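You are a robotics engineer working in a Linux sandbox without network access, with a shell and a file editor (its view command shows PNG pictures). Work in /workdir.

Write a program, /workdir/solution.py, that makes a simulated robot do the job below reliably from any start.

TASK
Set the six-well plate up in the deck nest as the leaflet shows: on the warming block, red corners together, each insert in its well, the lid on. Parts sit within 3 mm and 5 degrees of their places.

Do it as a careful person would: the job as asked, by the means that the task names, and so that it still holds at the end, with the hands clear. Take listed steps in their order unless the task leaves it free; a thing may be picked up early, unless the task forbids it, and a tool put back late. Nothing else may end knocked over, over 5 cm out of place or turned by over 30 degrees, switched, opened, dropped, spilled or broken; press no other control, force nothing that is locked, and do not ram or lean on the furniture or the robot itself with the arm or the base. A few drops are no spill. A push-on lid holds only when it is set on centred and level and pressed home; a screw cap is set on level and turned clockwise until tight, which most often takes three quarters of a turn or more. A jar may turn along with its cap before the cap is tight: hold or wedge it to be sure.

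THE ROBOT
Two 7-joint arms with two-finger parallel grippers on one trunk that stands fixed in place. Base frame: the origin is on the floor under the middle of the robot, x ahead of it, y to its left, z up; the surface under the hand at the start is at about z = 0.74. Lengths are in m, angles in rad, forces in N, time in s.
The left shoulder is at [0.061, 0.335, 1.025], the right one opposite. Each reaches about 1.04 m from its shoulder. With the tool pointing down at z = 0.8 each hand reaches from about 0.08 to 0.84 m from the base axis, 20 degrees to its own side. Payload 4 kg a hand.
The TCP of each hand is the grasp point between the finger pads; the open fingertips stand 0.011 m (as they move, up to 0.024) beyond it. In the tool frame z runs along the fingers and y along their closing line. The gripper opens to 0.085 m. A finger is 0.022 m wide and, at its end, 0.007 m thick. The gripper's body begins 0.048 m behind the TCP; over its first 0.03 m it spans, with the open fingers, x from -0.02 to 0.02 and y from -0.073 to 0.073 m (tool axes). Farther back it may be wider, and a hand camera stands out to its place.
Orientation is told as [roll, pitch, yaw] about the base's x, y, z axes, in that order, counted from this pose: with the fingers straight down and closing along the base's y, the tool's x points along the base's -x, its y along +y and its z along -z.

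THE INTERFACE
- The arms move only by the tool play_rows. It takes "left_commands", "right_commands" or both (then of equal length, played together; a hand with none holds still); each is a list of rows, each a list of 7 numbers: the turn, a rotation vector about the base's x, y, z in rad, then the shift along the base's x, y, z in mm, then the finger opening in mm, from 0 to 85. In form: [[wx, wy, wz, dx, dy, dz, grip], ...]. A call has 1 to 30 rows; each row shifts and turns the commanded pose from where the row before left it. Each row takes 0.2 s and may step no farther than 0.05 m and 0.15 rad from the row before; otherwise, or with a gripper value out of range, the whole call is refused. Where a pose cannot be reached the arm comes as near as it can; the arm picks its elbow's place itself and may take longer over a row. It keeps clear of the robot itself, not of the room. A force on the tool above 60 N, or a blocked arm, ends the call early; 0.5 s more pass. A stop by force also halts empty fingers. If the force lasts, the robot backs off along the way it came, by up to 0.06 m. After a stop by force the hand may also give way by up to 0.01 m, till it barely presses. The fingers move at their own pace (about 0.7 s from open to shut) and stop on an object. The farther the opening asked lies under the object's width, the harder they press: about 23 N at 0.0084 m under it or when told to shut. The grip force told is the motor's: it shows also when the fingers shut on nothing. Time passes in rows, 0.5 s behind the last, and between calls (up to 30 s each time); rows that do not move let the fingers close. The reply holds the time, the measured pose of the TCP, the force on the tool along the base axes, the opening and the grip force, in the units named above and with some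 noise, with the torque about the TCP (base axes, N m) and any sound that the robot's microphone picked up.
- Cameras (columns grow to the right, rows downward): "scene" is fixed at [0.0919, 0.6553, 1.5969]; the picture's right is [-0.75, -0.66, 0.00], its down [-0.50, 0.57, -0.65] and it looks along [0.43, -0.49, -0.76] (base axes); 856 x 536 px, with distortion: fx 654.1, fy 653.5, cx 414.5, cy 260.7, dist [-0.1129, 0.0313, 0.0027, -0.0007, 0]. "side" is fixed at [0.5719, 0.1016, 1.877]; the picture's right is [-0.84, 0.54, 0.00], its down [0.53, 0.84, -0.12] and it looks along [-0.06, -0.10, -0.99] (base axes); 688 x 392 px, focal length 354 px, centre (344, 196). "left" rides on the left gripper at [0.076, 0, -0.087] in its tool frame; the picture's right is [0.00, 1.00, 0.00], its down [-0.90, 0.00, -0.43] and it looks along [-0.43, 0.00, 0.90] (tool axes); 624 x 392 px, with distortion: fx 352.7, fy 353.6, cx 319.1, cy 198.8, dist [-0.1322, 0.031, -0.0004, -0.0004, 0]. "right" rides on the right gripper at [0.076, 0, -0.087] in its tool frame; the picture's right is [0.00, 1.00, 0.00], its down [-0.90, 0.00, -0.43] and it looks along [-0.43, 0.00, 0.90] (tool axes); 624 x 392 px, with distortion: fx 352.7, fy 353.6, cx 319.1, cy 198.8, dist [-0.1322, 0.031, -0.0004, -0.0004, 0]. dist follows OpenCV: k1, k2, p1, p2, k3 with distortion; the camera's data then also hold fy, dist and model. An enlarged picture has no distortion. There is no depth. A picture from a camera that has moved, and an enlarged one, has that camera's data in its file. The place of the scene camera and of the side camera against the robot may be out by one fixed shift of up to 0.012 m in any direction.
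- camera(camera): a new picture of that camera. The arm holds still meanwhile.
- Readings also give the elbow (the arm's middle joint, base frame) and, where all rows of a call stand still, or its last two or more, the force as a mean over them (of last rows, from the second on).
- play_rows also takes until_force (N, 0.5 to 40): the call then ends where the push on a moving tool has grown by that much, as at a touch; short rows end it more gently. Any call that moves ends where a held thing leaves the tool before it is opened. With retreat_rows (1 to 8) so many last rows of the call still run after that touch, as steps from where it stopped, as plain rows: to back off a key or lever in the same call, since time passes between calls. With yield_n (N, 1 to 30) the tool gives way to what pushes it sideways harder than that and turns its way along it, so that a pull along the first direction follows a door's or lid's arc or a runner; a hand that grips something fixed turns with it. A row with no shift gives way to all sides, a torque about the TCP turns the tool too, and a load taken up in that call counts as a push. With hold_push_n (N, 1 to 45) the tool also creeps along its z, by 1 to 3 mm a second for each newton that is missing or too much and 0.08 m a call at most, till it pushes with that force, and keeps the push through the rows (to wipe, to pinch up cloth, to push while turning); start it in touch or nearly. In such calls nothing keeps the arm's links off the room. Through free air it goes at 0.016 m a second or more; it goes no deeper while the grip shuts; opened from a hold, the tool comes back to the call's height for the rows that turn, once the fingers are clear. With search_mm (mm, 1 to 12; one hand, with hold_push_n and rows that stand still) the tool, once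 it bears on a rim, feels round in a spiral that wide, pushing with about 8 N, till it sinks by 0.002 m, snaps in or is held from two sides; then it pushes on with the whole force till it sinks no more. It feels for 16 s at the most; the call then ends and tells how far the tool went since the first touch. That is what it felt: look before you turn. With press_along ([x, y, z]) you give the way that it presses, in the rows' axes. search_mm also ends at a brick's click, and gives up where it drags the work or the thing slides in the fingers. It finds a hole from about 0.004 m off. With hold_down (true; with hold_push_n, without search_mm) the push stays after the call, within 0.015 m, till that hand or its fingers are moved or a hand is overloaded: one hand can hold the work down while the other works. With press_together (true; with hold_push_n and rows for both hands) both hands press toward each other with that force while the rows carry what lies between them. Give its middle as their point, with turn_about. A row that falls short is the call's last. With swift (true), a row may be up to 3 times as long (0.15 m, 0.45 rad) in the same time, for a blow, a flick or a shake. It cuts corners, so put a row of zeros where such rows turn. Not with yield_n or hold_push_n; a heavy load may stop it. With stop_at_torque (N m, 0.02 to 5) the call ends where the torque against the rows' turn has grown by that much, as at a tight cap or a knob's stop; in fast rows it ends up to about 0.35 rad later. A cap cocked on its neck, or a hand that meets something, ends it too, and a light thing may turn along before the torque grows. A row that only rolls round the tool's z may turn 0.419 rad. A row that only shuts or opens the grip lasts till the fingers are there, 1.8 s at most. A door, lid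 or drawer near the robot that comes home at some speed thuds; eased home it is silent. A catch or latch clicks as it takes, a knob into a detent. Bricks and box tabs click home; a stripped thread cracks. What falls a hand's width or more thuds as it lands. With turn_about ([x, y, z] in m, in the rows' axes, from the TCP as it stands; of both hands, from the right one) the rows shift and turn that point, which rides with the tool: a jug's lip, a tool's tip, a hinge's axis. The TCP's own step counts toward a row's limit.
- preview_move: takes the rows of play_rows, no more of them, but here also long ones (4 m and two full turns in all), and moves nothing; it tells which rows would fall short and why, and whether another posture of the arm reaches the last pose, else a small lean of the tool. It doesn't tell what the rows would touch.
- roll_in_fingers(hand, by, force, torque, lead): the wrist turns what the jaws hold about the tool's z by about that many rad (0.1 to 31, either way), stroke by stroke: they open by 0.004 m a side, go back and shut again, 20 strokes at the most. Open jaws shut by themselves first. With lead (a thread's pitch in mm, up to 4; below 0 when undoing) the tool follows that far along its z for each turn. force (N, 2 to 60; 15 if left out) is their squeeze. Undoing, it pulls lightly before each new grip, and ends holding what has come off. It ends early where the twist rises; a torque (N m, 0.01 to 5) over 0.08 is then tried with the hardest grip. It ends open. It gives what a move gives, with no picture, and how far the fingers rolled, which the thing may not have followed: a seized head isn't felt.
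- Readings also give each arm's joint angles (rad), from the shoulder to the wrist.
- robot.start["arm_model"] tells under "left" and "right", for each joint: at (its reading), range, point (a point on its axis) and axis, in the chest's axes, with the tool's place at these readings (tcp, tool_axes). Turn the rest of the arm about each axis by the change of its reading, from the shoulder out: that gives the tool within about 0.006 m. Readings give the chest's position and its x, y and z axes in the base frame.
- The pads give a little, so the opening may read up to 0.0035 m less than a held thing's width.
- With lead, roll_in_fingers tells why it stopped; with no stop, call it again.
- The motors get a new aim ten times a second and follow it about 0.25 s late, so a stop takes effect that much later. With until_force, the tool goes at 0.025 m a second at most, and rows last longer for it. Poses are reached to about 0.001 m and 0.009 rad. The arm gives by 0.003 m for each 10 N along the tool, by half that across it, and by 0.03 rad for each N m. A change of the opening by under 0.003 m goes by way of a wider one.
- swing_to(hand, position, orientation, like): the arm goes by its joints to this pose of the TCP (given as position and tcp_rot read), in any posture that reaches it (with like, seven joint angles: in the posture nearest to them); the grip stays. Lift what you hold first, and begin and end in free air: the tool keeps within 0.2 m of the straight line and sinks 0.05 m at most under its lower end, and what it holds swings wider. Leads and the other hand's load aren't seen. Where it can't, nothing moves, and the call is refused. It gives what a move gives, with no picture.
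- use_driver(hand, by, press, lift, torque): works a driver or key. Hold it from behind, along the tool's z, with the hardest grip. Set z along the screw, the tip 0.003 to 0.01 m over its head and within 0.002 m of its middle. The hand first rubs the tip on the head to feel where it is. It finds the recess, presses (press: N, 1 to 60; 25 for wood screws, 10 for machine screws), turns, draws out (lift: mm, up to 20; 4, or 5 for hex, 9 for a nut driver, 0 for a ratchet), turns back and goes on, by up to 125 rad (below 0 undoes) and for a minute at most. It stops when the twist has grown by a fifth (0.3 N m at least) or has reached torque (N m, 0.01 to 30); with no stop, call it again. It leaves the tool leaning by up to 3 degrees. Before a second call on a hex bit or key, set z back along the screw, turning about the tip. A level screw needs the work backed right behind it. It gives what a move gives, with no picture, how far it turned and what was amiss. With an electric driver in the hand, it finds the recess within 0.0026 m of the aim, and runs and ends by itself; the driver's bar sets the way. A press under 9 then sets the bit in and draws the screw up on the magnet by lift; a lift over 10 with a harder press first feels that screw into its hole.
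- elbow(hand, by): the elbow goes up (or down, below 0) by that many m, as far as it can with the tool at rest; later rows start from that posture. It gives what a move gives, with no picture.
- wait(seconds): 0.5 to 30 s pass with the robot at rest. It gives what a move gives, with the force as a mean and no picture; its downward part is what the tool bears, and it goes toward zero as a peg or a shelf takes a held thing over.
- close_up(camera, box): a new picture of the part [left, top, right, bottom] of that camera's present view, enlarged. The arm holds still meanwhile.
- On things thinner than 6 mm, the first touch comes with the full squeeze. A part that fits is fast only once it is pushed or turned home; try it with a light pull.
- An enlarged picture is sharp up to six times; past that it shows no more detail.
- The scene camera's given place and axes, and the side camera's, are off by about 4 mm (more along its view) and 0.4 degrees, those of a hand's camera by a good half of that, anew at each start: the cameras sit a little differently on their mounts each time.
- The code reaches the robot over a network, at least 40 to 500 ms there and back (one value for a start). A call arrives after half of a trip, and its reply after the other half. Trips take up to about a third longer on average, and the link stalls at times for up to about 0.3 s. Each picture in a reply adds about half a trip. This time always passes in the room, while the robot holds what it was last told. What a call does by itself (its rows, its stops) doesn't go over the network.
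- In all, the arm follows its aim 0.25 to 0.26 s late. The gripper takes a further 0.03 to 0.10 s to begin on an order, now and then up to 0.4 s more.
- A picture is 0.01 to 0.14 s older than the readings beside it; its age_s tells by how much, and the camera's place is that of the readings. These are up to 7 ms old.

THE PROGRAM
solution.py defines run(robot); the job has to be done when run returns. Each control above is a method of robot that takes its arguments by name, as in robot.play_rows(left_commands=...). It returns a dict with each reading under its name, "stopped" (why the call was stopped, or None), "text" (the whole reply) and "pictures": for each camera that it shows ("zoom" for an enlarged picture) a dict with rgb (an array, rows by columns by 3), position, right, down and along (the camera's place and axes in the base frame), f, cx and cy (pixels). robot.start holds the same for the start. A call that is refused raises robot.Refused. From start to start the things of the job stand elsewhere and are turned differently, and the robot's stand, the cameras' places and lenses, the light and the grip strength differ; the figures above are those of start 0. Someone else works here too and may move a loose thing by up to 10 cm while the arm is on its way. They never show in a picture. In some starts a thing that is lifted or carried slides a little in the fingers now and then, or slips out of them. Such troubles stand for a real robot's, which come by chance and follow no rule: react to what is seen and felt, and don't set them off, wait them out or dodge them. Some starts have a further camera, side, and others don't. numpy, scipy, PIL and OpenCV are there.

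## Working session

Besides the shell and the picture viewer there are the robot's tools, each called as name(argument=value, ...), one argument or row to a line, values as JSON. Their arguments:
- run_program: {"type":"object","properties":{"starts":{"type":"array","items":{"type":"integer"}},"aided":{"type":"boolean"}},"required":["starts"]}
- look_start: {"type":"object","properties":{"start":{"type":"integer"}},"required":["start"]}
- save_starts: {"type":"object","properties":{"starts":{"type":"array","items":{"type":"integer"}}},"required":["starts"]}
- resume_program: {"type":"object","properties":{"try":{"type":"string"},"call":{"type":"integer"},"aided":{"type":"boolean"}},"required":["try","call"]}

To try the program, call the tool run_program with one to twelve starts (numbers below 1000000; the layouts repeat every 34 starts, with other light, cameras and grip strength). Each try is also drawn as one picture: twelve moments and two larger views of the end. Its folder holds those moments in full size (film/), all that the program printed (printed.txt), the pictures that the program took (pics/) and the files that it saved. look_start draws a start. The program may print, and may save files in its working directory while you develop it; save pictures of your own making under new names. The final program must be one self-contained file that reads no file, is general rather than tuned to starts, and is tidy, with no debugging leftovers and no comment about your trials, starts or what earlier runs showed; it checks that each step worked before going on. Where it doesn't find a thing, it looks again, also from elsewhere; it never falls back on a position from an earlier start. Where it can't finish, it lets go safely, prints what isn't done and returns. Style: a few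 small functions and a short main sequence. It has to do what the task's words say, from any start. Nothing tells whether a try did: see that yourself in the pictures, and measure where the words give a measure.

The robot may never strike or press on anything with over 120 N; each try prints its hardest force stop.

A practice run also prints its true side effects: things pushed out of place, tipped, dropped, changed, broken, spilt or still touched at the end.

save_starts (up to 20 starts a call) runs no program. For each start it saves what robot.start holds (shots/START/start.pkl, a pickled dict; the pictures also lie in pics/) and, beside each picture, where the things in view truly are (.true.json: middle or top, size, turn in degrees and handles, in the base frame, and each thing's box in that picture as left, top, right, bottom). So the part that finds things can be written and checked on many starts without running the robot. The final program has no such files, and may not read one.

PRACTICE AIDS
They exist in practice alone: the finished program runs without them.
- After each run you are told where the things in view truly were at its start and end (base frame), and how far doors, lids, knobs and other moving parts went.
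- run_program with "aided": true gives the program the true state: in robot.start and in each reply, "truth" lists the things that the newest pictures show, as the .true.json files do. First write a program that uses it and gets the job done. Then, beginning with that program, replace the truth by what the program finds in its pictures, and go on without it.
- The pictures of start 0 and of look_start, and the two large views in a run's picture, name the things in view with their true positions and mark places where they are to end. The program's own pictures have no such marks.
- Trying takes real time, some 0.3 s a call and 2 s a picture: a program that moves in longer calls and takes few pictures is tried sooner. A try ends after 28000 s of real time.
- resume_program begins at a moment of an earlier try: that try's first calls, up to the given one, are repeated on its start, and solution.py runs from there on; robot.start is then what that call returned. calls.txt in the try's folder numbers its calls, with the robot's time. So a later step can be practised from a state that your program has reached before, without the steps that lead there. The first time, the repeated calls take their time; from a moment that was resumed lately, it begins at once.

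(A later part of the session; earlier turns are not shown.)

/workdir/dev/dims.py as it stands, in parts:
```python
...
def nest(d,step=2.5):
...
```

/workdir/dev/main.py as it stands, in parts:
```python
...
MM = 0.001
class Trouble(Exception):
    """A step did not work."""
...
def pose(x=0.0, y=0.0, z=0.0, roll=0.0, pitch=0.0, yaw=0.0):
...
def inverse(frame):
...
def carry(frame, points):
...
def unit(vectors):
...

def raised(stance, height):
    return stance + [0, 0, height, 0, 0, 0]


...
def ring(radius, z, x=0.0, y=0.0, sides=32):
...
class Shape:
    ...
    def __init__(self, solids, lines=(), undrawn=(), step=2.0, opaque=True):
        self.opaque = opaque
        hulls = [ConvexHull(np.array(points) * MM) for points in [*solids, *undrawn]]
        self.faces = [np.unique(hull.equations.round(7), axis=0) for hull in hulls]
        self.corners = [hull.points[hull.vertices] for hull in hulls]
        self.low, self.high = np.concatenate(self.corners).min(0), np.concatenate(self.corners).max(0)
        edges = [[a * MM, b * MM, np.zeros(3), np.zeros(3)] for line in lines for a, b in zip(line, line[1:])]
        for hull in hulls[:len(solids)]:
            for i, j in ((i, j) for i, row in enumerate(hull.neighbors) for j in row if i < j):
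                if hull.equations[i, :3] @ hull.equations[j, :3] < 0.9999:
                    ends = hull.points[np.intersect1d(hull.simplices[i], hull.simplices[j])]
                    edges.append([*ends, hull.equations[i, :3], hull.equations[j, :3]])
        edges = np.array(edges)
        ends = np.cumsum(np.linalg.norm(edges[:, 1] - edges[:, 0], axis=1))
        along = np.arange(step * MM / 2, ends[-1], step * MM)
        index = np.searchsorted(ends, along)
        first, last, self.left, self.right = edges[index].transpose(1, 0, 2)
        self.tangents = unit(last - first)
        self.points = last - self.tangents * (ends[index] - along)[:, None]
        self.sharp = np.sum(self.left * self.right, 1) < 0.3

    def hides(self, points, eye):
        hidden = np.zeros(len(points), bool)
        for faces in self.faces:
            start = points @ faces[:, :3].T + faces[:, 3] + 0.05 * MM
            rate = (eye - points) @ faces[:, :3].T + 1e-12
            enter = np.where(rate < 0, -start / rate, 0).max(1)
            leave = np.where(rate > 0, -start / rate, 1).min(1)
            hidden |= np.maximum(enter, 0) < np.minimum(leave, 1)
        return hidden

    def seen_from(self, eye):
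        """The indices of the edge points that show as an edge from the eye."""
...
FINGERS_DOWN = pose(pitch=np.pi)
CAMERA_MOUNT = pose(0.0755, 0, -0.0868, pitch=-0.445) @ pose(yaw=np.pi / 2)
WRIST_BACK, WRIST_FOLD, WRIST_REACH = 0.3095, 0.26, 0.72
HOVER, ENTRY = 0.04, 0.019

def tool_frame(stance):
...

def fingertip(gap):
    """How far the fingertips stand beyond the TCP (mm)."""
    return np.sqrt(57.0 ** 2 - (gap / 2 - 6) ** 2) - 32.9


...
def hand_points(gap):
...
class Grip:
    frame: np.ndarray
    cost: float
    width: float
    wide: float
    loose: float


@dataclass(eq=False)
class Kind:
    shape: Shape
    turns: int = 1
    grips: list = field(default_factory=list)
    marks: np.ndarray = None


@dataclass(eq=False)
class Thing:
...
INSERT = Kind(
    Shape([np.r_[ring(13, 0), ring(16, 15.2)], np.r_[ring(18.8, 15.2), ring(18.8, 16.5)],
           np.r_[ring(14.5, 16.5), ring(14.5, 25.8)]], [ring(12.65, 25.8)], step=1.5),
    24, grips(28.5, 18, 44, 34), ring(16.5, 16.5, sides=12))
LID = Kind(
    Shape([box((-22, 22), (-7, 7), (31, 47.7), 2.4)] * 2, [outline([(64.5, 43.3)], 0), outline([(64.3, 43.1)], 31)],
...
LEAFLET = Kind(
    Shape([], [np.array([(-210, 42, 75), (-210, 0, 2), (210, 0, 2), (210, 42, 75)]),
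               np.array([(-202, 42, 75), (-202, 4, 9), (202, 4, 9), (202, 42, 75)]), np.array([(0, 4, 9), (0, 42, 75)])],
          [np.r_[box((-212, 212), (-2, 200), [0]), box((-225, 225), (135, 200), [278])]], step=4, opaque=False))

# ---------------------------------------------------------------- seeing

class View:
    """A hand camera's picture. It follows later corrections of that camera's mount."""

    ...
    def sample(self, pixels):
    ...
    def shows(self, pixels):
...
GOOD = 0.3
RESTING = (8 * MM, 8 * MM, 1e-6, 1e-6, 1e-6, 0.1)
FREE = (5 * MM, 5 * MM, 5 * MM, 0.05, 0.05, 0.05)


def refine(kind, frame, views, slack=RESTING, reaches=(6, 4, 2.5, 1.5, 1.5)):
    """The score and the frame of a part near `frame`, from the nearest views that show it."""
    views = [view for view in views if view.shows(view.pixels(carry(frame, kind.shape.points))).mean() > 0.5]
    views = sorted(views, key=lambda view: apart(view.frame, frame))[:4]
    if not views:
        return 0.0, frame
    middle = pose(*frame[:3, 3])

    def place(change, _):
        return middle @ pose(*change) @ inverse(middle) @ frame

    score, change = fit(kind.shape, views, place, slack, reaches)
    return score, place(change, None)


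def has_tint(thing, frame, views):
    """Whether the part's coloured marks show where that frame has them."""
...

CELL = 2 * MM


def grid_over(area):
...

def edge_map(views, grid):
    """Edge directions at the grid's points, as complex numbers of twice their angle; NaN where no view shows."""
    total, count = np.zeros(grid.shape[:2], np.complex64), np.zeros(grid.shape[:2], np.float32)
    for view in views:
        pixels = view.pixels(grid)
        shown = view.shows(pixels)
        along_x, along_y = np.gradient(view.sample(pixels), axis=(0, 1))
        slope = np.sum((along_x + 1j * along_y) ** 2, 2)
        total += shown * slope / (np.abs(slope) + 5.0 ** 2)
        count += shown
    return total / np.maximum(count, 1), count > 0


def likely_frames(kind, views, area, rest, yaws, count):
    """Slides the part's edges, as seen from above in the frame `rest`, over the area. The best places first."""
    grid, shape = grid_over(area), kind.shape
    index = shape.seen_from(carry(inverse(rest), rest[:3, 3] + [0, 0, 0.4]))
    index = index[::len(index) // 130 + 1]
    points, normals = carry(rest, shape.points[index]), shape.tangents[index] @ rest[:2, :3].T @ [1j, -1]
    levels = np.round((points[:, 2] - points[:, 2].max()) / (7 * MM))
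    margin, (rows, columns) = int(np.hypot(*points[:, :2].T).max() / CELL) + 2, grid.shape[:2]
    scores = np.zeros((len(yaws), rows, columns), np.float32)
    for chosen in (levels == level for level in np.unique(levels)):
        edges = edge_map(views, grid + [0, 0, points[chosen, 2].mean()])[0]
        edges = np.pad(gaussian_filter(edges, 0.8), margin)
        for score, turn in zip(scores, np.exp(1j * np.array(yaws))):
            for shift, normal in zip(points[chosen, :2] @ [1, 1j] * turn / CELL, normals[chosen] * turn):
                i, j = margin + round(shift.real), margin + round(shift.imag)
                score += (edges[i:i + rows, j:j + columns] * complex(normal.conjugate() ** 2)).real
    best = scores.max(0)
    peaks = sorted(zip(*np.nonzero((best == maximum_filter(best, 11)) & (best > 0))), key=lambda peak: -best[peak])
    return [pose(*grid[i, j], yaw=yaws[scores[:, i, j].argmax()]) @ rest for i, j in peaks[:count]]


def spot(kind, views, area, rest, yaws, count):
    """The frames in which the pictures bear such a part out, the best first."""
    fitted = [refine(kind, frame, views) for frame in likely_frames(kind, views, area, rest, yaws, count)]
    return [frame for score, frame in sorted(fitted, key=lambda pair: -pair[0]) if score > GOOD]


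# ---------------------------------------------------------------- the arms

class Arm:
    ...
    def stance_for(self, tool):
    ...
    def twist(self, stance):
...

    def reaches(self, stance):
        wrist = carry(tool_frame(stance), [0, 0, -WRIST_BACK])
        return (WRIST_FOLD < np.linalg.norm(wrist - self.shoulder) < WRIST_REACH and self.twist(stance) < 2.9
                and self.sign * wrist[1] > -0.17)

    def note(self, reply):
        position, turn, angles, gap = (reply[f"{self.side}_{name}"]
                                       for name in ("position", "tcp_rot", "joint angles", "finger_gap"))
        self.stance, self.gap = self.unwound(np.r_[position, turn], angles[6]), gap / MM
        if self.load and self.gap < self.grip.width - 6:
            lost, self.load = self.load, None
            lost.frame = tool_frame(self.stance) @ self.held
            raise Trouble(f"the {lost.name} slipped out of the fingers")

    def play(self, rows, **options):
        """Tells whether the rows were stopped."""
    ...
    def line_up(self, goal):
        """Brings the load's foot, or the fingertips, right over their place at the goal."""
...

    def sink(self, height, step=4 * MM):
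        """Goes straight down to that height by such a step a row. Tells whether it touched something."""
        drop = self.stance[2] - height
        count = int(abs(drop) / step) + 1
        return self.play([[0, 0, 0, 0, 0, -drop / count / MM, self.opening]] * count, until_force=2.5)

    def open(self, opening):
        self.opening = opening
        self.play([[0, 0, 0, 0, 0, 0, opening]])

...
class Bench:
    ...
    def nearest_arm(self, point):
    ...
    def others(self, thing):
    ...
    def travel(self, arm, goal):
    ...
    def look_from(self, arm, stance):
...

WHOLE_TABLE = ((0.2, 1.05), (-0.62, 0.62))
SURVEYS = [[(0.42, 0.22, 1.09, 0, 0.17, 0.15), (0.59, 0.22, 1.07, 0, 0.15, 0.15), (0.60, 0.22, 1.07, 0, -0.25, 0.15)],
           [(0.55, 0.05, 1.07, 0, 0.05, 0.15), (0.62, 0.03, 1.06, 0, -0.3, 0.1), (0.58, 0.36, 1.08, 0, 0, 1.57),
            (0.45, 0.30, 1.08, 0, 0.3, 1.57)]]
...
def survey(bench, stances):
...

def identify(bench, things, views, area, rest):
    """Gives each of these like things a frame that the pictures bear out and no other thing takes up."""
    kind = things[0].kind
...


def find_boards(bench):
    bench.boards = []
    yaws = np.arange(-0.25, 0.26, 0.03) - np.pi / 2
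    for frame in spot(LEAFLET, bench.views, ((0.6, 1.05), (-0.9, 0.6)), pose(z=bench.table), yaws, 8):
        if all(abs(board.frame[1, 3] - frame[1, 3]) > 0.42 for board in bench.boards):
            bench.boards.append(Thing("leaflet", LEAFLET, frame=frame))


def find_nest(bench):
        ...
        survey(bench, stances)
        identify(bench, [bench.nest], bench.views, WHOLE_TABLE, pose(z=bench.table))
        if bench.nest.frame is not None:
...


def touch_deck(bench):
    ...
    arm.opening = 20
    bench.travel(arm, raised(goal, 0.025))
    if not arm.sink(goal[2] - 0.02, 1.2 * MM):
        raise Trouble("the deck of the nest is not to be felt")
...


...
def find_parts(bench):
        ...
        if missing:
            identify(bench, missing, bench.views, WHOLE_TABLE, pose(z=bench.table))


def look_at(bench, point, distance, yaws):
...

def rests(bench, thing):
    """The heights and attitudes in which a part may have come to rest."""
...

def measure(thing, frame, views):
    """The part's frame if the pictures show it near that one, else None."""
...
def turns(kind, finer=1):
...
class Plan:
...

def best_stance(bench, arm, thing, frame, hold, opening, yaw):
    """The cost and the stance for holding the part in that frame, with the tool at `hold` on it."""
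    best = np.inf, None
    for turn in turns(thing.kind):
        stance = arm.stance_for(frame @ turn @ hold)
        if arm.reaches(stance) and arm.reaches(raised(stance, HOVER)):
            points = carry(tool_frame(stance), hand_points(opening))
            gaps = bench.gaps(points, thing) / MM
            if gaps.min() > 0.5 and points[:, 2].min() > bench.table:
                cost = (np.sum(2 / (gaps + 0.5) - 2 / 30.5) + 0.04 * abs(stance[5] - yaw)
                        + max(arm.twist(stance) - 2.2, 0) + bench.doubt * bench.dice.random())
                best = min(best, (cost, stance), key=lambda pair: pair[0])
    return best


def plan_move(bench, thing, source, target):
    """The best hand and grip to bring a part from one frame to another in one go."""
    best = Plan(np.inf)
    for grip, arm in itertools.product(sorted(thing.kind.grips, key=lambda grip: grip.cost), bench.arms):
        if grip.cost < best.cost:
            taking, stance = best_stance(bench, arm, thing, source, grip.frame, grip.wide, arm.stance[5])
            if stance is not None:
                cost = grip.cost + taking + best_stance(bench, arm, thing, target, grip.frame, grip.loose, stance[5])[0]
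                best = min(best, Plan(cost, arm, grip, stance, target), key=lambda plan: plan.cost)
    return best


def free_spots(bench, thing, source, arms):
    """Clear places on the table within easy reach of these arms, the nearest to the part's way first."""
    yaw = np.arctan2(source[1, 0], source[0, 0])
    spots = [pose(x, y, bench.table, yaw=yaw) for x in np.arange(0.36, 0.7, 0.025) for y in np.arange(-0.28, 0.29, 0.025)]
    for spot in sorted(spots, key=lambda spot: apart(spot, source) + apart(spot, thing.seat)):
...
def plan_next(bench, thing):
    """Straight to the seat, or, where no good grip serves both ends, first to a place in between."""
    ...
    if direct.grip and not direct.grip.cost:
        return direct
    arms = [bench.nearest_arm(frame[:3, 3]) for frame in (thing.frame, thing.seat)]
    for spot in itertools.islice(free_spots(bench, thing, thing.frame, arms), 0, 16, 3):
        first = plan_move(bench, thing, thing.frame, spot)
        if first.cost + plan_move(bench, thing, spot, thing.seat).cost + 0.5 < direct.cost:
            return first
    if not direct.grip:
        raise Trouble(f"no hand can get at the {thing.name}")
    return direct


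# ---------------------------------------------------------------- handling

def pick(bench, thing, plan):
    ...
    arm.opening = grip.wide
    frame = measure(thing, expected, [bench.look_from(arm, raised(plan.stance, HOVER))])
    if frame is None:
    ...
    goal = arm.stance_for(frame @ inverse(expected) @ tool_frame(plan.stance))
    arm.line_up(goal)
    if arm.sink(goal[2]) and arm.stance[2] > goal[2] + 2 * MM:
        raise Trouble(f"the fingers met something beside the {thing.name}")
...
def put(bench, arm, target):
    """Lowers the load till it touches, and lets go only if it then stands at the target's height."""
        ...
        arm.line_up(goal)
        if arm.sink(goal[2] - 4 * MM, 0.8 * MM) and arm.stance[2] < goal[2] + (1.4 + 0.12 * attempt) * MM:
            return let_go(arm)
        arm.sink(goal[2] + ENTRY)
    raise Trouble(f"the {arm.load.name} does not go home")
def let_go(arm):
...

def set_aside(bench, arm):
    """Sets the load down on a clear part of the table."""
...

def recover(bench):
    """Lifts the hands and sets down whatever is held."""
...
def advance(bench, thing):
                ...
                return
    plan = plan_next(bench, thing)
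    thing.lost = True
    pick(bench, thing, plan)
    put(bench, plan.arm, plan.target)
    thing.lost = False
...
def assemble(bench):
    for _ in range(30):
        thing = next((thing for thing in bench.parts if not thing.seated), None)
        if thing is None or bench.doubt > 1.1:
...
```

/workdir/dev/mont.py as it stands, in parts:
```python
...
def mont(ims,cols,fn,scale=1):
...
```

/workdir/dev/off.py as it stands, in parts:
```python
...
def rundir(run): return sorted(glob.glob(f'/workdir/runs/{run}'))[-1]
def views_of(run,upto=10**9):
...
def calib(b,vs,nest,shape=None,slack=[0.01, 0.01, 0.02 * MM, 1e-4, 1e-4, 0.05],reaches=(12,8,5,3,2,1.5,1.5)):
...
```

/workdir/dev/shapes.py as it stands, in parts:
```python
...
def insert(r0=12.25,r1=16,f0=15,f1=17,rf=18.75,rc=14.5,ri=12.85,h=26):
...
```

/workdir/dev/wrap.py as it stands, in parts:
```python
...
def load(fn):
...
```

View /workdir/runs/015_start20/film.png

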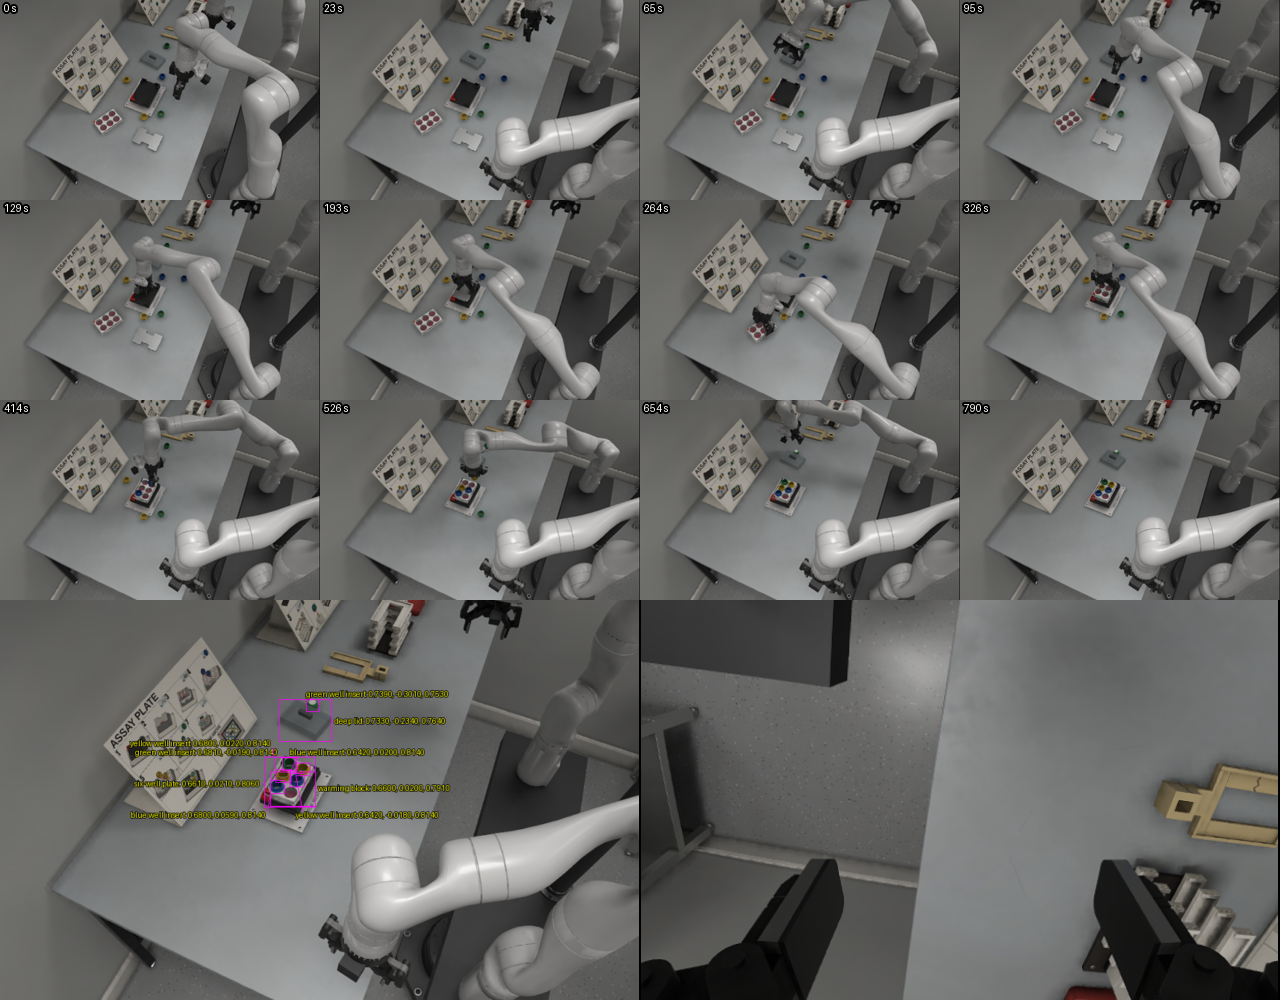

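```bash
cd /workdir/runs/015_start20 && ls; ls pics | tail -40; tail -70 calls.txt | cut -c1-150; cat /workdir/dev/pics.py /workdir/dev/off.py
```

```text
calls.txt
film
film.png
pics
printed.txt
solution.py
364_right.json
364_right.png
367_right.json
367_right.png
372_right.json
372_right.png
375_right.json
375_right.png
378_right.json
378_right.png
382_right.json
382_right.png
385_right.json
385_right.png
389_right.json
389_right.png
393_right.json
393_right.png
396_right.json
396_right.png
399_right.json
399_right.png
403_right.json
403_right.png
406_right.json
406_right.png
411_left.json
411_left.png
414_left.json
414_left.png
417_left.json
417_left.png
421_right.json
421_right.png
424_right.json
424_right.png
427_right.json
427_right.png
432_right.json
432_right.png
323 626.5 s wait
324 626.6 s camera
325 651.4 s play_rows
326 652.5 s wait
327 652.5 s camera
328 654.4 s play_rows
329 657.6 s play_rows
330 658.7 s wait
331 658.8 s camera
332 662.9 s play_rows
333 664.0 s wait
334 664.1 s camera
335 674.9 s play_rows
336 676.0 s wait
337 676.0 s camera
338 677.9 s play_rows
339 680.5 s play_rows
340 681.6 s wait
341 681.7 s camera
342 685.8 s play_rows
343 686.9 s wait
344 687.0 s camera
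345 697.4 s play_rows
346 698.5 s wait
347 698.6 s camera
348 700.4 s play_rows
349 702.9 s play_rows
350 704.0 s wait
351 704.1 s camera
352 708.6 s play_rows
353 709.7 s wait
354 709.8 s camera
355 719.9 s play_rows
356 721.0 s wait
357 721.1 s camera
358 722.9 s play_rows
359 725.4 s play_rows
360 726.5 s wait
361 726.6 s camera
362 730.7 s play_rows
363 731.8 s wait
364 731.9 s camera
365 738.6 s play_rows
366 742.9 s play_rows
367 744.0 s wait
368 744.1 s camera
369 746.4 s play_rows
370 747.5 s wait
371 747.6 s camera
372 749.3 s play_rows
373 750.4 s wait
374 750.5 s camera
375 754.8 s play_rows
376 759.0 s play_rows
377 760.1 s wait
378 760.2 s camera
379 762.6 s play_rows
380 763.7 s wait
381 763.8 s camera
382 765.7 s play_rows
383 766.8 s wait
384 766.9 s camera
385 778.5 s play_rows
386 779.7 s play_rows
387 780.8 s wait
388 780.9 s camera
389 782.7 s play_rows
390 788.0 s play_rows
391 789.0 s play_rows
392 790.0 s play_rows
import sys; sys.path.insert(0,'/workdir/dev')
from wrap import load
from mont import mont
import cv2,glob
run=glob.glob(f'/workdir/runs/{sys.argv[1]}*')[0]; a,b=int(sys.argv[2]),int(sys.argv[3])
ims=[]
for n,(name,kw,r) in enumerate(load(run+'/rec.pkl')):
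    if name=='camera' and a<=n<=b:
        im=r['pictures'][kw['camera']]['rgb'].copy(); cv2.putText(im,f"{n} {kw['camera']}",(5,20),0,.6,(255,255,0),2); ims.append(im)
mont(ims,int(sys.argv[4]) if len(sys.argv)>4 else 3,'/workdir/dev/a.png',float(sys.argv[5]) if len(sys.argv)>5 else 1)
import sys,time,glob; sys.path.insert(0,'/workdir/dev')
from wrap import *
import main as m
from main import *
from mont import mont
class Fake:
    def __init__(s,start): s.start=start
def rundir(run): return sorted(glob.glob(f'/workdir/runs/{run}'))[-1]
def views_of(run,upto=10**9):
    rec=load(rundir(run)+'/rec.pkl'); b=Bench(Fake(rec[0][2])); T={}; vs=[]
    for n,(name,kw,r) in enumerate(rec[:upto]):
        if name=='camera':
            a=b.arms[kw['camera']=='right']; a.note(last); v=View(a,r['pictures'][a.side]); v.n=n; v.raw=r['pictures'][a.side]['rgb']; v.gap=a.gap; v.stance=a.stance; v.truth=r.get('truth'); vs.append(v)
        elif 'left_position' in r: last=r
    return b,vs,rec
def calib(b,vs,nest,shape=None,slack=[0.01, 0.01, 0.02 * MM, 1e-4, 1e-4, 0.05],reaches=(12,8,5,3,2,1.5,1.5)):
    def place(change, view):
        mount = pose(*change.reshape(3, 6)[b.arms.index(view.arm)])
        return view.frame @ inverse(mount) @ inverse(view.frame) @ nest @ pose(*change[12:])
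    score, change = fit(shape or NEST.shape, vs, place, ([3 * MM] * 3 + [0.007] * 3) * 2 + slack, reaches)
    for arm, mount in zip(b.arms, change.reshape(3, 6)): arm.mount = arm.mount @ pose(*mount)
    return score,nest@pose(*change[12:]),change
def draw(view,shape,frame,sc=2,col=(0,255,0),im=None):
    if im is None: im=cv2.resize(view.raw,None,fx=sc,fy=sc,interpolation=cv2.INTER_CUBIC)
    idx=shape.seen_from(carry(inverse(frame),view.frame[:3,3])); U=view.pixels(carry(frame,shape.points[idx])); U=U[view.shows(U)]
    for u in U: cv2.circle(im,tuple(((u+.5)*sc-.5).round().astype(int)),0 if sc<4 else 1,col,-1)
    return im
def crop(view,shape,frame,sc=3,size=600):
    im=draw(view,shape,frame,sc); c=(view.pixels(carry(frame,(shape.low+shape.high)/2))*sc)
    return cv2.getRectSubPix(im,(size,size),(round(c[0])+.5,round(c[1])+.5))
def yaw(f): return np.degrees(np.arctan2(f[1,0],f[0,0]))
def show(f): return f"({f[0,3]*1000:.1f},{f[1,3]*1000:.1f},{f[2,3]*1000:.1f},{yaw(f):.1f})"
```

```bash
cd /workdir/runs/015_start20 && ls pics/*.png | tail -32 | tr '\n' ' '; cat > /workdir/dev/mp.py <<'E'
import sys,glob,cv2; sys.path.insert(0,'/workdir/dev')
from mont import mont
run=glob.glob(f'/workdir/runs/{sys.argv[1]}*')[0]; a,b=int(sys.argv[2]),int(sys.argv[3]); ims=[]
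for f in sorted(glob.glob(run+'/pics/*.png')):
    n=int(f.split('/')[-1].split('_')[0])
    if a<=n<=b:
        im=cv2.imread(f)[...,::-1].copy(); cv2.putText(im,f.split('/')[-1],(5,20),0,.6,(255,255,0),2); ims.append(im)
mont(ims,int(sys.argv[4]),'/workdir/dev/a.png',float(sys.argv[5]))
E
python /workdir/dev/mp.py 015_start20 340 378 3 0.8
```

```text
pics/276_left.png pics/287_left.png pics/292_right.png pics/305_right.png pics/308_right.png pics/320_right.png pics/324_right.png pics/330_right.png pics/333_right.png pics/345_right.png pics/348_right.png pics/361_right.png pics/364_right.png pics/367_right.png pics/372_right.png pics/375_right.png pics/378_right.png pics/382_right.png pics/385_right.png pics/389_right.png pics/393_right.png pics/396_right.png pics/399_right.png pics/403_right.png pics/406_right.png pics/411_left.png pics/414_left.png pics/417_left.png pics/421_right.png pics/424_right.png pics/427_right.png pics/432_right.png 
```

View /workdir/dev/a.png

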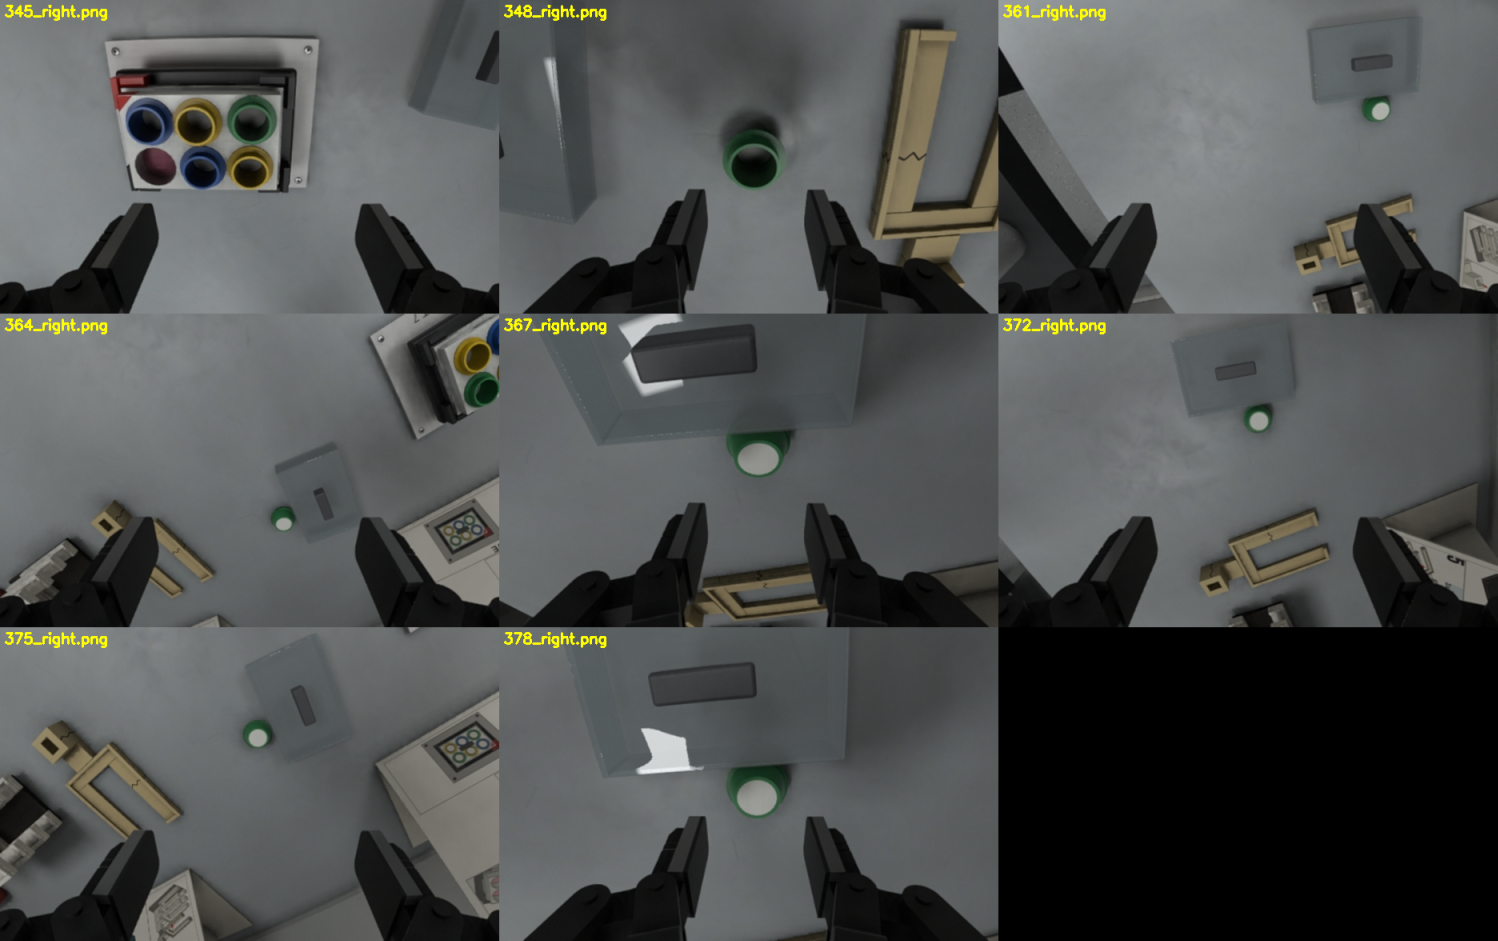

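```bash
cd /workdir && python - <<'E'
import sys; sys.path.insert(0,'dev')
from wrap import *
import glob
rec=load(glob.glob('runs/014_start11/rec.pkl')[0])
am=rec[0][2]['arm_model']['left']
np.set_printoptions(precision=3)
print(am)
for n,(name,kw,r) in enumerate(rec):
    if name=='camera': print(r['truth'][0]); break
E
grep -h -A2 "slipped" runs/01[234]*/log.txt | cut -c1-150; cat dev/mont.py
```

```text
{'at': [-0.0658, 0.37088, -0.75573, 1.50587, 0.25656, 1.36659, 2.43316], 'range': [[-3.05433, 3.05433], [-2.19911, 2.19911], [-3.05433, 3.05433], [0.03491, 2.53073], [-3.05433, 3.05433], [-2.04204, 2.04204], [-3.05433, 3.05433]], 'point': [[0.06, 0.33, -0.1284], [0.0596, 0.3354, 0.0], [0.1353, 0.3467, 0.1961], [0.2076, 0.3469, 0.3937], [0.3589, 0.2092, 0.353], [0.4376, 0.1416, 0.3316], [0.4375, 0.1415, 0.1641]], 'axis': [[0.0, 0.0, -1.0], [-0.0658, 0.9978, 0.0], [0.3617, 0.0238, 0.932], [0.5899, 0.7683, -0.2486], [0.7439, -0.6368, -0.2028], [0.6503, 0.7597, -0.0001], [-0.0001, 0.0, -1.0]], 'slides': [False, False, False, False, False, False, False], 'tcp': [0.4375, 0.1415, 0.0221], 'tool_axes': [[-1.0, -0.0004, 0.0001], [-0.0004, 1.0, 0.0], [-0.0001, 0.0, -1.0]]}
{'name': 'warming block', 'centre': [0.526, 0.345, 0.745], 'size': [0.128, 0.086, 0.01], 'yaw': 52.0, 'tilt': 0, 'foot_top_z': [0.74, 0.75]}
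[193 71] PRINT Trying again: the blue insert slipped out of the fingers.
[201 73] found blue insert (691.8,-13.6,740.2 y5.6 t0.0)
[201 74] PLAN blue insert (691.8,-13.6,740.2 y5.6 t0.0) right cost 0.66 0.0 28.5 [691.8 -13.6 781.7   0.0  -0.0 -69.4] -> (590.9,119.5,801.2 y-90.0 t0
--
[122 54] PRINT Trying again: the plate slipped out of the fingers.
[129 55] found plate (661.3,208.9,740.1 y-26.1 t0.0)
[129 55] PLAN plate (661.3,208.9,740.1 y-26.1 t0.0) left cost 0.4 0.0 80.5 [661.3 208.9 760.3   0.0   0.0 153.9] -> (610.0,20.3,796.1 y-90.0 t0.0)
--
[198 68] PRINT Trying again: the blue insert slipped out of the fingers.
[204 70] found blue insert (443.4,-142.1,740.1 y9.4 t0.0)
[204 71] PLAN blue insert (443.4,-142.1,740.1 y9.4 t0.0) left cost 0.55 0.0 28.5 [ 443.4 -142.1  781.6    0.0   -0.0   39.4] -> (590.7,20.2,801.1 y-90
--
[295 88] PRINT Trying again: the green insert slipped out of the fingers.
[301 89] found green insert (462.1,-80.8,740.4 y9.7 t0.0)
[301 93] PLAN green insert (462.1,-80.8,740.4 y9.7 t0.0) left cost 2.34 0.0 28.5 [462.1 -80.8 781.9  -0.0   0.0  24.7] -> (541.1,8.5,801.4 y-89.9 t0.0
import pickle,cv2,numpy as np,sys
def mont(ims,cols,fn,scale=1):
    h=max(i.shape[0] for i in ims);w=max(i.shape[1] for i in ims)
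    rows=(len(ims)+cols-1)//cols
    M=np.zeros((rows*h,cols*w,3),np.uint8)
    for k,i in enumerate(ims):
        M[k//cols*h:k//cols*h+i.shape[0],k%cols*w:k%cols*w+i.shape[1]]=i
    if scale!=1: M=cv2.resize(M,None,fx=scale,fy=scale,interpolation=cv2.INTER_AREA if scale<1 else cv2.INTER_CUBIC)
    cv2.imwrite(fn,M[...,::-1])
if __name__=='__main__':
  for g in range(4):
    ims=[]
    for s in range(g*6,g*6+6):
        st=pickle.load(open(f'shots/{s}/start.pkl','rb'))
        im=st['pictures']['scene']['rgb'].copy()
        cv2.putText(im,str(s),(10,30),0,1,(255,255,0),2)
        ims.append(im)
    mont(ims,2,f'dev/scene{g}.png')
```

```bash
cd /workdir/dev && python - <<'E'
s=open('main.py').read()
def rep(a,b,n=1):
    global s
    assert s.count(a)==n,(s.count(a),a)
    s=s.replace(a,b)
def between(a,b,new):
    global s
    i=s.index(a); j=s.index(b,i); s=s[:i]+new+s[j:]

rep('''        self.low, self.high = np.concatenate(self.corners).min(0), np.concatenate(self.corners).max(0)
''','''        self.low, self.high = self.corners.min(0), self.corners.max(0)
        self.middle = (self.low + self.high) / 2
''')
rep("self.corners = [hull.points[hull.vertices] for hull in hulls]","self.corners = np.concatenate([hull.points[hull.vertices] for hull in hulls])")
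rep('''    def hides(self, points, eye):''','''    def leaning(self, tilt, side=0.0):
        """Its frame when it is tilted toward one side, touches z = 0 and has its middle over the origin."""
        turn = pose(pitch=tilt) @ pose(yaw=side)
        return pose(*-carry(turn, self.middle)[:2], -carry(turn, self.corners)[:, 2].min()) @ turn

    def hides(self, points, eye):''')
rep('''def raised(stance, height):''','''def tilt_of(frame):
    return np.arccos(np.clip(frame[2, 2], -1, 1))


def raised(stance, height):''')
rep('''WRIST_BACK, WRIST_FOLD, WRIST_REACH = 0.3095, 0.26, 0.72
''','''UPPER_ARM, FOREARM = 0.421, 0.314
WRIST_BACK, WRIST_FOLD, WRIST_REACH, WRIST_BEND, MOST_LEAN = 0.3095, 0.26, 0.72, 1.95, 0.82
''')
rep('''def fingertip(gap):''','''def backed_off(stance, height):
    """The stance that much higher, along the steepest way that keeps the pads in their planes."""
    closing = tool_frame(stance)[:3, 1]
    return raised(stance, height) - np.r_[closing[:2] * closing[2] / (1 - closing[2] ** 2) * height, 0, 0, 0, 0]


def fingertip(gap):''')
rep('''    loose: float

''','''    loose: float
    rest: np.ndarray = field(default_factory=pose)

''')
rep('''    marks: np.ndarray = None

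''','''    marks: np.ndarray = None
    attitudes: list = field(default_factory=lambda: [(0, 0), *itertools.product((0.2, 0.4, 0.65), np.arange(4) * np.pi / 4)])

''')
rep('''    24, grips(28.5, 18, 44, 34), ring(16.5, 16.5, sides=12))
''','''    24, grips(28.5, 18, 44, 34), ring(16.5, 16.5, sides=12), [(tilt, 0) for tilt in (0, 0.4, 0.8, 1.2, 1.6, 2.0, 2.6, np.pi)])
''')
rep('''

# ---------------------------------------------------------------- seeing
''','''

def flange_grips(tilt):
    """Grips from all round on an insert's flange, to set it down at that tilt."""
    return [Grip(pose(z=15.8 * MM, pitch=way) @ pose(aside * MM, 0, (fingertip(37.6) - 4.5) * MM) @ FINGERS_DOWN,
                 0.1 * abs(aside), 37.6, 52, 46, INSERT.shape.leaning(-tilt * np.sign(way)))
            for way in np.arange(-3.15, 3.2, 0.1) for aside in (0, -4, 4) if abs(abs(way) - tilt) < MOST_LEAN]


TURNOVERS = [flange_grips(tilt) for tilt in (0, 1.206, 2.004, np.pi)]


# ---------------------------------------------------------------- seeing
''')
between("def edge_map(views, grid):","# ---------------------------------------------------------------- the arms",'''def edge_map(views, grid):
    """Edge directions at the grid's points, as complex numbers of twice their angle."""
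    total, count = np.zeros(grid.shape[:2], np.complex64), np.zeros(grid.shape[:2], np.float32)
    for view in views:
        pixels = view.pixels(grid)
        shown = view.shows(pixels)
        along_x, along_y = np.gradient(view.sample(pixels), axis=(0, 1))
        slope = np.sum((along_x + 1j * along_y) ** 2, 2)
        total += shown * slope / (np.abs(slope) + 5.0 ** 2)
        count += shown
    return gaussian_filter(total / np.maximum(count, 1), 0.8)


def likely_frames(shape, views, area, rests, yaws, count):
    """Turns the shape's edges, as seen from above in each of the frames `rests`, and slides them over the area.
    Gives `count` places for each, the best first."""
    grid, found = grid_over(area), []
    margin, (rows, columns) = int(np.linalg.norm(shape.high - shape.low) / CELL), grid.shape[:2]
    layer = lru_cache(maxsize=None)(lambda level: np.pad(edge_map(views, grid + [0, 0, level * LAYER]), margin))
    for rest in rests:
        index = shape.seen_from(carry(inverse(rest), rest[:3, 3] + [0, 0, 0.4]))
        index = index[::len(index) // 130 + 1]
        points, normals = carry(rest, shape.points[index]), shape.tangents[index] @ rest[:2, :3].T @ [1j, -1]
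        layers = [layer(round(z / LAYER)) for z in points[:, 2]]
        scores = np.zeros((len(yaws), rows, columns), np.float32)
        for score, turn in zip(scores, np.exp(1j * np.array(yaws))):
            shifts = (points[:, :2] @ [1, 1j] * turn / CELL + margin * (1 + 1j)).round().tolist()
            for edges, shift, weight in zip(layers, shifts, (np.conj(normals * turn) ** 2 / len(index)).tolist()):
                i, j = int(shift.real), int(shift.imag)
                score += (edges[i:i + rows, j:j + columns] * weight).real
        best = scores.max(0)
        peaks = sorted(zip(*np.nonzero((best == maximum_filter(best, 11)) & (best > 0))), key=lambda peak: -best[peak])
        found += [(best[i, j], pose(*grid[i, j], yaw=yaws[scores[:, i, j].argmax()]) @ rest) for i, j in peaks[:count]]
    return [frame for _, frame in sorted(found, key=lambda pair: -pair[0])]


def borne_out(kind, frames, views, slack=RESTING):
    """Fits the part near each of these frames. Gives those that the pictures bear out, the best first."""
    fitted = [refine(kind, frame, views, slack) for frame in frames]
    return [frame for score, frame in sorted(fitted, key=lambda pair: -pair[0]) if score > GOOD]


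''')
rep("CELL = 2 * MM\n","CELL, LAYER = 2 * MM, 3 * MM\n")
between("    def reaches(self, stance):","    def note(self",'''    def reaches(self, stance):
        tool = tool_frame(stance)
        wrist = carry(tool, [0, 0, -WRIST_BACK]) - self.shoulder
        span = np.linalg.norm(wrist)
        if not WRIST_FOLD < span < WRIST_REACH or tool[2, 2] > -np.cos(MOST_LEAN):
            return False
        dip = np.arccos((span ** 2 + FOREARM ** 2 - UPPER_ARM ** 2) / (2 * span * FOREARM)) - np.arcsin(wrist[2] / span)
        forearm = np.r_[np.cos(dip) * unit(wrist[:2]), -np.sin(dip)]
        return forearm @ tool[:3, 2] > np.cos(WRIST_BEND) and self.twist(stance) < 2.9 and self.sign * wrist[1] > -0.505

''')
between("    def sink(self, height","    def open(self",'''    def sink(self, goal, height, step=4 * MM):
        """Goes to that height over the goal, along the way into it, by such a step a row. Tells whether it touched
        something."""
        way = (backed_off(goal, goal[2] + height - self.stance[2]) - goal)[:3]
        count = int(np.linalg.norm(way) / step) + 1
        return self.play([[0, 0, 0, *way / count / MM, self.opening]] * count, until_force=2.5)

''')
rep("if not arm.sink(goal[2] - 0.02, 1.2 * MM):","if not arm.sink(goal, -0.02, 1.2 * MM):")
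between("def identify(bench","def find_boards",'''def may_be(bench, thing, frame, views):
    """Whether the part's marks show in that frame, and no other thing takes the place up."""
    shape = thing.kind.shape
    for other in bench.others(thing):
        if other.kind is thing.kind and np.linalg.norm((other.frame - frame)[:3] @ [*shape.middle, 1]) < 0.018:
            return False
    points = carry(frame, shape.points)
    if points[:, 2].min() < bench.table + 5 * MM and bench.gaps(points, thing).min() < -4 * MM:
        return False
    return has_tint(thing, frame, views)


def both_ways(frames):
    return (frame @ turn for frame in frames for turn in (pose(), pose(yaw=np.pi)))


def identify(bench, things):
    """Gives each of these like things a frame upright on the table that the pictures so far bear out."""
    kind = things[0].kind
    yaws = np.arange(0, min(np.pi, 2 * np.pi / kind.turns), 0.09)
    guesses = likely_frames(kind.shape, bench.views, WHOLE_TABLE, [pose(z=bench.table)], yaws, 18 if kind is INSERT else 6)
    for frame, thing in itertools.product(both_ways(borne_out(kind, guesses, bench.views)), things):
        if thing.frame is None and may_be(bench, thing, frame, bench.views):
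            thing.frame = frame


''')
rep('''    for frame in spot(LEAFLET, bench.views, ((0.6, 1.05), (-0.9, 0.6)), pose(z=bench.table), yaws, 8):
''','''    guesses = likely_frames(LEAFLET.shape, bench.views, ((0.6, 1.05), (-0.9, 0.6)), [pose(z=bench.table)], yaws, 8)
    for frame in borne_out(LEAFLET, guesses, bench.views):
''')
rep("identify(bench, [bench.nest], bench.views, WHOLE_TABLE, pose(z=bench.table))","identify(bench, [bench.nest])")
rep("identify(bench, missing, bench.views, WHOLE_TABLE, pose(z=bench.table))","identify(bench, missing)")
between("def rests(bench, thing):","def measure(thing",'''def search(bench, thing, views, area, attitudes, heights):
    """The frame that the pictures bear out best for a part in such attitudes and at such heights, or None."""
    kind = thing.kind
    rests = [pose(z=bench.table + height) @ kind.shape.leaning(*attitude) for attitude in attitudes for height in heights]
    yaws = np.arange(0, 2 * np.pi, 0.4 if kind is INSERT else 0.11)
    guesses = (frame for frame in likely_frames(kind.shape, views, area, rests, yaws, 12)
               if any(may_be(bench, thing, turned, views) for turned in both_ways([frame])))
    fitted = borne_out(kind, itertools.islice(guesses, 30), views, FALLEN)
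    return next((frame for frame in both_ways(fitted) if may_be(bench, thing, frame, views)), None)


def glimpses(bench, thing, last):
    """Where a lost part seems to be: round its last frame, then anywhere; on the table, then on other things."""
    attitudes = thing.kind.attitudes
    for stances in [None] * (last is not None) + SURVEYS:
        if stances:
            views, area, near = survey(bench, stances), WHOLE_TABLE, around(bench.nest.frame[:3, 3], 0.15)
        else:
            views = look_at(bench, np.r_[last[:2, 3], bench.table], 0.38, (1.9, 0.3, 3.4))
            area, near = around(last[:3, 3], 0.22), around(last[:3, 3], 0.15)
        yield search(bench, thing, views, area, attitudes if thing.kind is INSERT else attitudes[:1], [0])
        yield search(bench, thing, views, near, attitudes, HEIGHTS)


def around(point, reach):
    return point[:2, None] + [-reach, reach]


def find(bench, thing):
    """Finds a part in whatever attitude it has come to rest. A glimpse counts only if a closer look bears it out."""
    last, thing.frame = thing.frame, None
    for guess in (guess for guess in glimpses(bench, thing, last) if guess is not None):
        middle = carry(guess, thing.kind.shape.middle)
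        views = look_at(bench, middle, 0.25, (3.4, 1.9, 0.3))
        frame = search(bench, thing, views, around(middle, 0.035), thing.kind.attitudes, HEIGHTS)
        if frame is not None:
            if tilt_of(frame) < 0.07:
                level = pose(*frame[:3, 3], yaw=np.arctan2(frame[1, 0], frame[0, 0]))
                frame = refine(thing.kind, level, views, LEVEL)[1]
            thing.frame, thing.lost = frame, False
            return
    raise Trouble(f"the {thing.name} is not to be seen")


''')
rep('''FREE = (5 * MM, 5 * MM, 5 * MM, 0.05, 0.05, 0.05)
''','''LEVEL = (5 * MM, 5 * MM, 5 * MM, 1e-6, 1e-6, 0.05)
FREE = (5 * MM, 5 * MM, 5 * MM, 0.05, 0.05, 0.05)
FALLEN = (8 * MM, 8 * MM, 10 * MM, 0.3, 0.3, 0.3)
''')
rep('''WHOLE_TABLE = ((0.2, 1.05), (-0.62, 0.62))
''','''WHOLE_TABLE = ((0.2, 1.05), (-0.62, 0.62))
HEIGHTS = np.arange(0, 0.095, 0.01)
''')
rep("    middle = pose(*frame[:3, 3])\n\n    def place","    middle = pose(*carry(frame, kind.shape.middle))\n\n    def place")
between("def best_stance(","def free_spots",'''def best_stance(bench, arm, thing, frame, hold, opening, yaw):
    """The cost and the stance for holding the part in that frame, with the tool at `hold` on it."""
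    best = np.inf, None
    for tool in (frame @ turn @ hold for turn in turns(thing.kind)):
        if tool[2, 2] > -np.cos(MOST_LEAN):
            continue
        stance = arm.stance_for(tool)
        if arm.reaches(stance) and arm.reaches(backed_off(stance, HOVER)):
            points = carry(tool, hand_points(opening))
            gaps = np.r_[bench.gaps(points, thing), min(points[:, 2].min() - bench.table - 2.5 * MM, 0.03)] / MM
            if gaps.min() > 0.5:
                cost = (np.sum(2 / (gaps[:-1] + 0.5) - 2 / 30.5) + 0.04 * abs(stance[5] - yaw) + 6 * abs(tool[2, 1])
                        + max(arm.twist(stance) - 2.2, 0) + 6 * max(np.pi - tilt_of(tool) - 0.61, 0)
                        + bench.doubt * bench.dice.random())
                best = min(best, (cost, stance), key=lambda pair: pair[0])
    return best


def plan_move(bench, thing, source, target, grips=None):
    """The best hand and grip to bring a part from one frame to another in one go."""
    best = Plan(np.inf)
    for grip, arm in itertools.product(sorted(grips or thing.kind.grips, key=lambda grip: grip.cost), bench.arms):
        if grip.cost < best.cost:
            taking, stance = best_stance(bench, arm, thing, source, grip.frame, grip.wide, arm.stance[5])
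            if grip.cost + taking < best.cost:
                leaving = best_stance(bench, arm, thing, target, grip.rest @ grip.frame, grip.loose, stance[5])[0]
                best = min(best, Plan(grip.cost + taking + leaving, arm, grip, stance, target), key=lambda plan: plan.cost)
    return best


''')
rep('''    if not direct.grip:
        raise Trouble(f"no hand can get at the {thing.name}")
    return direct
''','''    return direct


def plan_turnover(bench, thing):
    """The move that leaves a fallen insert nearest to upright on a clear part of the table."""
    spots = list(itertools.islice(free_spots(bench, thing, thing.frame, [bench.nearest_arm(thing.frame[:3, 3])]), 0, 40, 13))
    for grips, spot in itertools.product(TURNOVERS, spots):
        plan = plan_move(bench, thing, thing.frame, spot, grips)
        if plan.grip:
            return plan
    return Plan(np.inf)
''')
rep('''    frame = measure(thing, expected, [bench.look_from(arm, raised(plan.stance, HOVER))])''','''    frame = measure(thing, expected, [bench.look_from(arm, backed_off(plan.stance, HOVER))])''')
rep('''    arm.line_up(goal)
    if arm.sink(goal[2]) and''','''    arm.line_up(backed_off(goal, arm.stance[2] - goal[2]))
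    if arm.sink(goal, 0) and''')
rep("if arm.sink(goal[2] - 4 * MM, 0.8 * MM) and","if arm.sink(goal, -4 * MM, 0.8 * MM) and")
rep("arm.sink(goal[2] + ENTRY)","arm.sink(goal, ENTRY)")
between("def set_aside(","def recover(",'''def set_aside(bench, arm, *spots):
    """Sets the load down on a clear part of the table."""
    spots += (*itertools.islice(free_spots(bench, arm.load, tool_frame(arm.stance) @ arm.held, [arm]), 0, 40, 4),)
    for spot, hold in itertools.product(spots, (inverse(arm.held), arm.grip.frame)):
        stance = best_stance(bench, arm, arm.load, spot, arm.grip.rest @ hold, arm.grip.loose, arm.stance[5])[1]
        if stance is not None:
            bench.travel(arm, raised(stance, HOVER))
            arm.sink(stance, -0.015, 1.5 * MM)
            return let_go(arm)
    raise Trouble(f"there is no room to set the {arm.load.name} down")


''')
rep('''    plan = plan_next(bench, thing)
    thing.lost = True
    pick(bench, thing, plan)
    put(''','''    plan = plan_next(bench, thing) if tilt_of(thing.frame) < MOST_LEAN or thing.kind is not INSERT else Plan(np.inf)
    if not plan.grip and thing.kind is INSERT:
        plan = plan_turnover(bench, thing)
    thing.lost = True
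    if not plan.grip:
        raise Trouble(f"no hand can get at the {thing.name}")
    pick(bench, thing, plan)
    if plan.grip not in thing.kind.grips:
        return set_aside(bench, plan.arm, plan.target)
    put(''')
rep("for _ in range(30):\n        thing = next","for _ in range(45):\n        thing = next")
open('main.py','w').write(s)
E
python -c "
import main as m
print([len(g) for g in m.TURNOVERS])"
cat > reg.py <<'E'
# regression of the initial identification on recorded surveys
from off import *
import re
for run in sys.argv[1:]:
    d=rundir(run); n=int(re.search(r'\[(\d+) \d+\] calibrated',open(d+'/log.txt').read()).group(1))
    b,vs,rec=views_of(run,n+1); t=time.time()
    b.views=vs[:6]; identify(b,[b.nest]); find_boards(b); b.views=vs
    sc,b.nest.frame,_=calib(b,vs,b.nest.frame); find_parts(b)
    T={}
    for v in vs[::-1]:
        for x in v.truth or []: T[(x['name'],round(x['centre'][0],2),round(x['centre'][1],2))]=x
    errs=[]
    for p in b.parts:
        if p.frame is None: errs.append(None); continue
        c=carry(p.frame,p.kind.shape.middle)
        errs.append(round(1000*min(np.linalg.norm(c-x['centre']) for x in T.values() if p.name.split()[0] in x['name']),1))
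    print(run,round(sc,2),len(b.boards),errs,round(time.time()-t),flush=True)
E
python reg.py 014_start8 014_start9 014_start10 014_start11 013_start17 013_start2
```

```text
[48, 96, 96, 54]
014_start8 0.75 2 [np.float64(0.3), np.float64(0.6), np.float64(0.7), np.float64(0.4), np.float64(0.5), np.float64(0.5), np.float64(0.3), np.float64(0.2), np.float64(0.7)] 35
014_start9 0.73 2 [np.float64(0.5), np.float64(0.3), np.float64(0.1), np.float64(0.3), np.float64(0.2), np.float64(0.2), np.float64(0.2), np.float64(0.4), np.float64(0.7)] 36
014_start10 0.78 2 [np.float64(0.3), np.float64(0.7), np.float64(0.7), np.float64(0.4), np.float64(0.3), np.float64(0.7), np.float64(0.2), np.float64(0.2), np.float64(1.0)] 39
014_start11 0.73 2 [np.float64(0.4), np.float64(0.7), np.float64(0.6), np.float64(0.7), np.float64(0.2), np.float64(0.5), np.float64(0.1), np.float64(0.6), np.float64(0.6)] 48
013_start17 0.7 2 [np.float64(0.6), np.float64(0.4), np.float64(0.2), np.float64(0.8), np.float64(0.4), np.float64(0.5), np.float64(0.3), np.float64(0.5), np.float64(0.6)] 50
013_start2 0.71 2 [np.float64(0.7), np.float64(0.5), np.float64(0.5), np.float64(0.2), np.float64(0.2), np.float64(0.2), np.float64(0.3), np.float64(0.5), np.float64(0.7)] 57
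```

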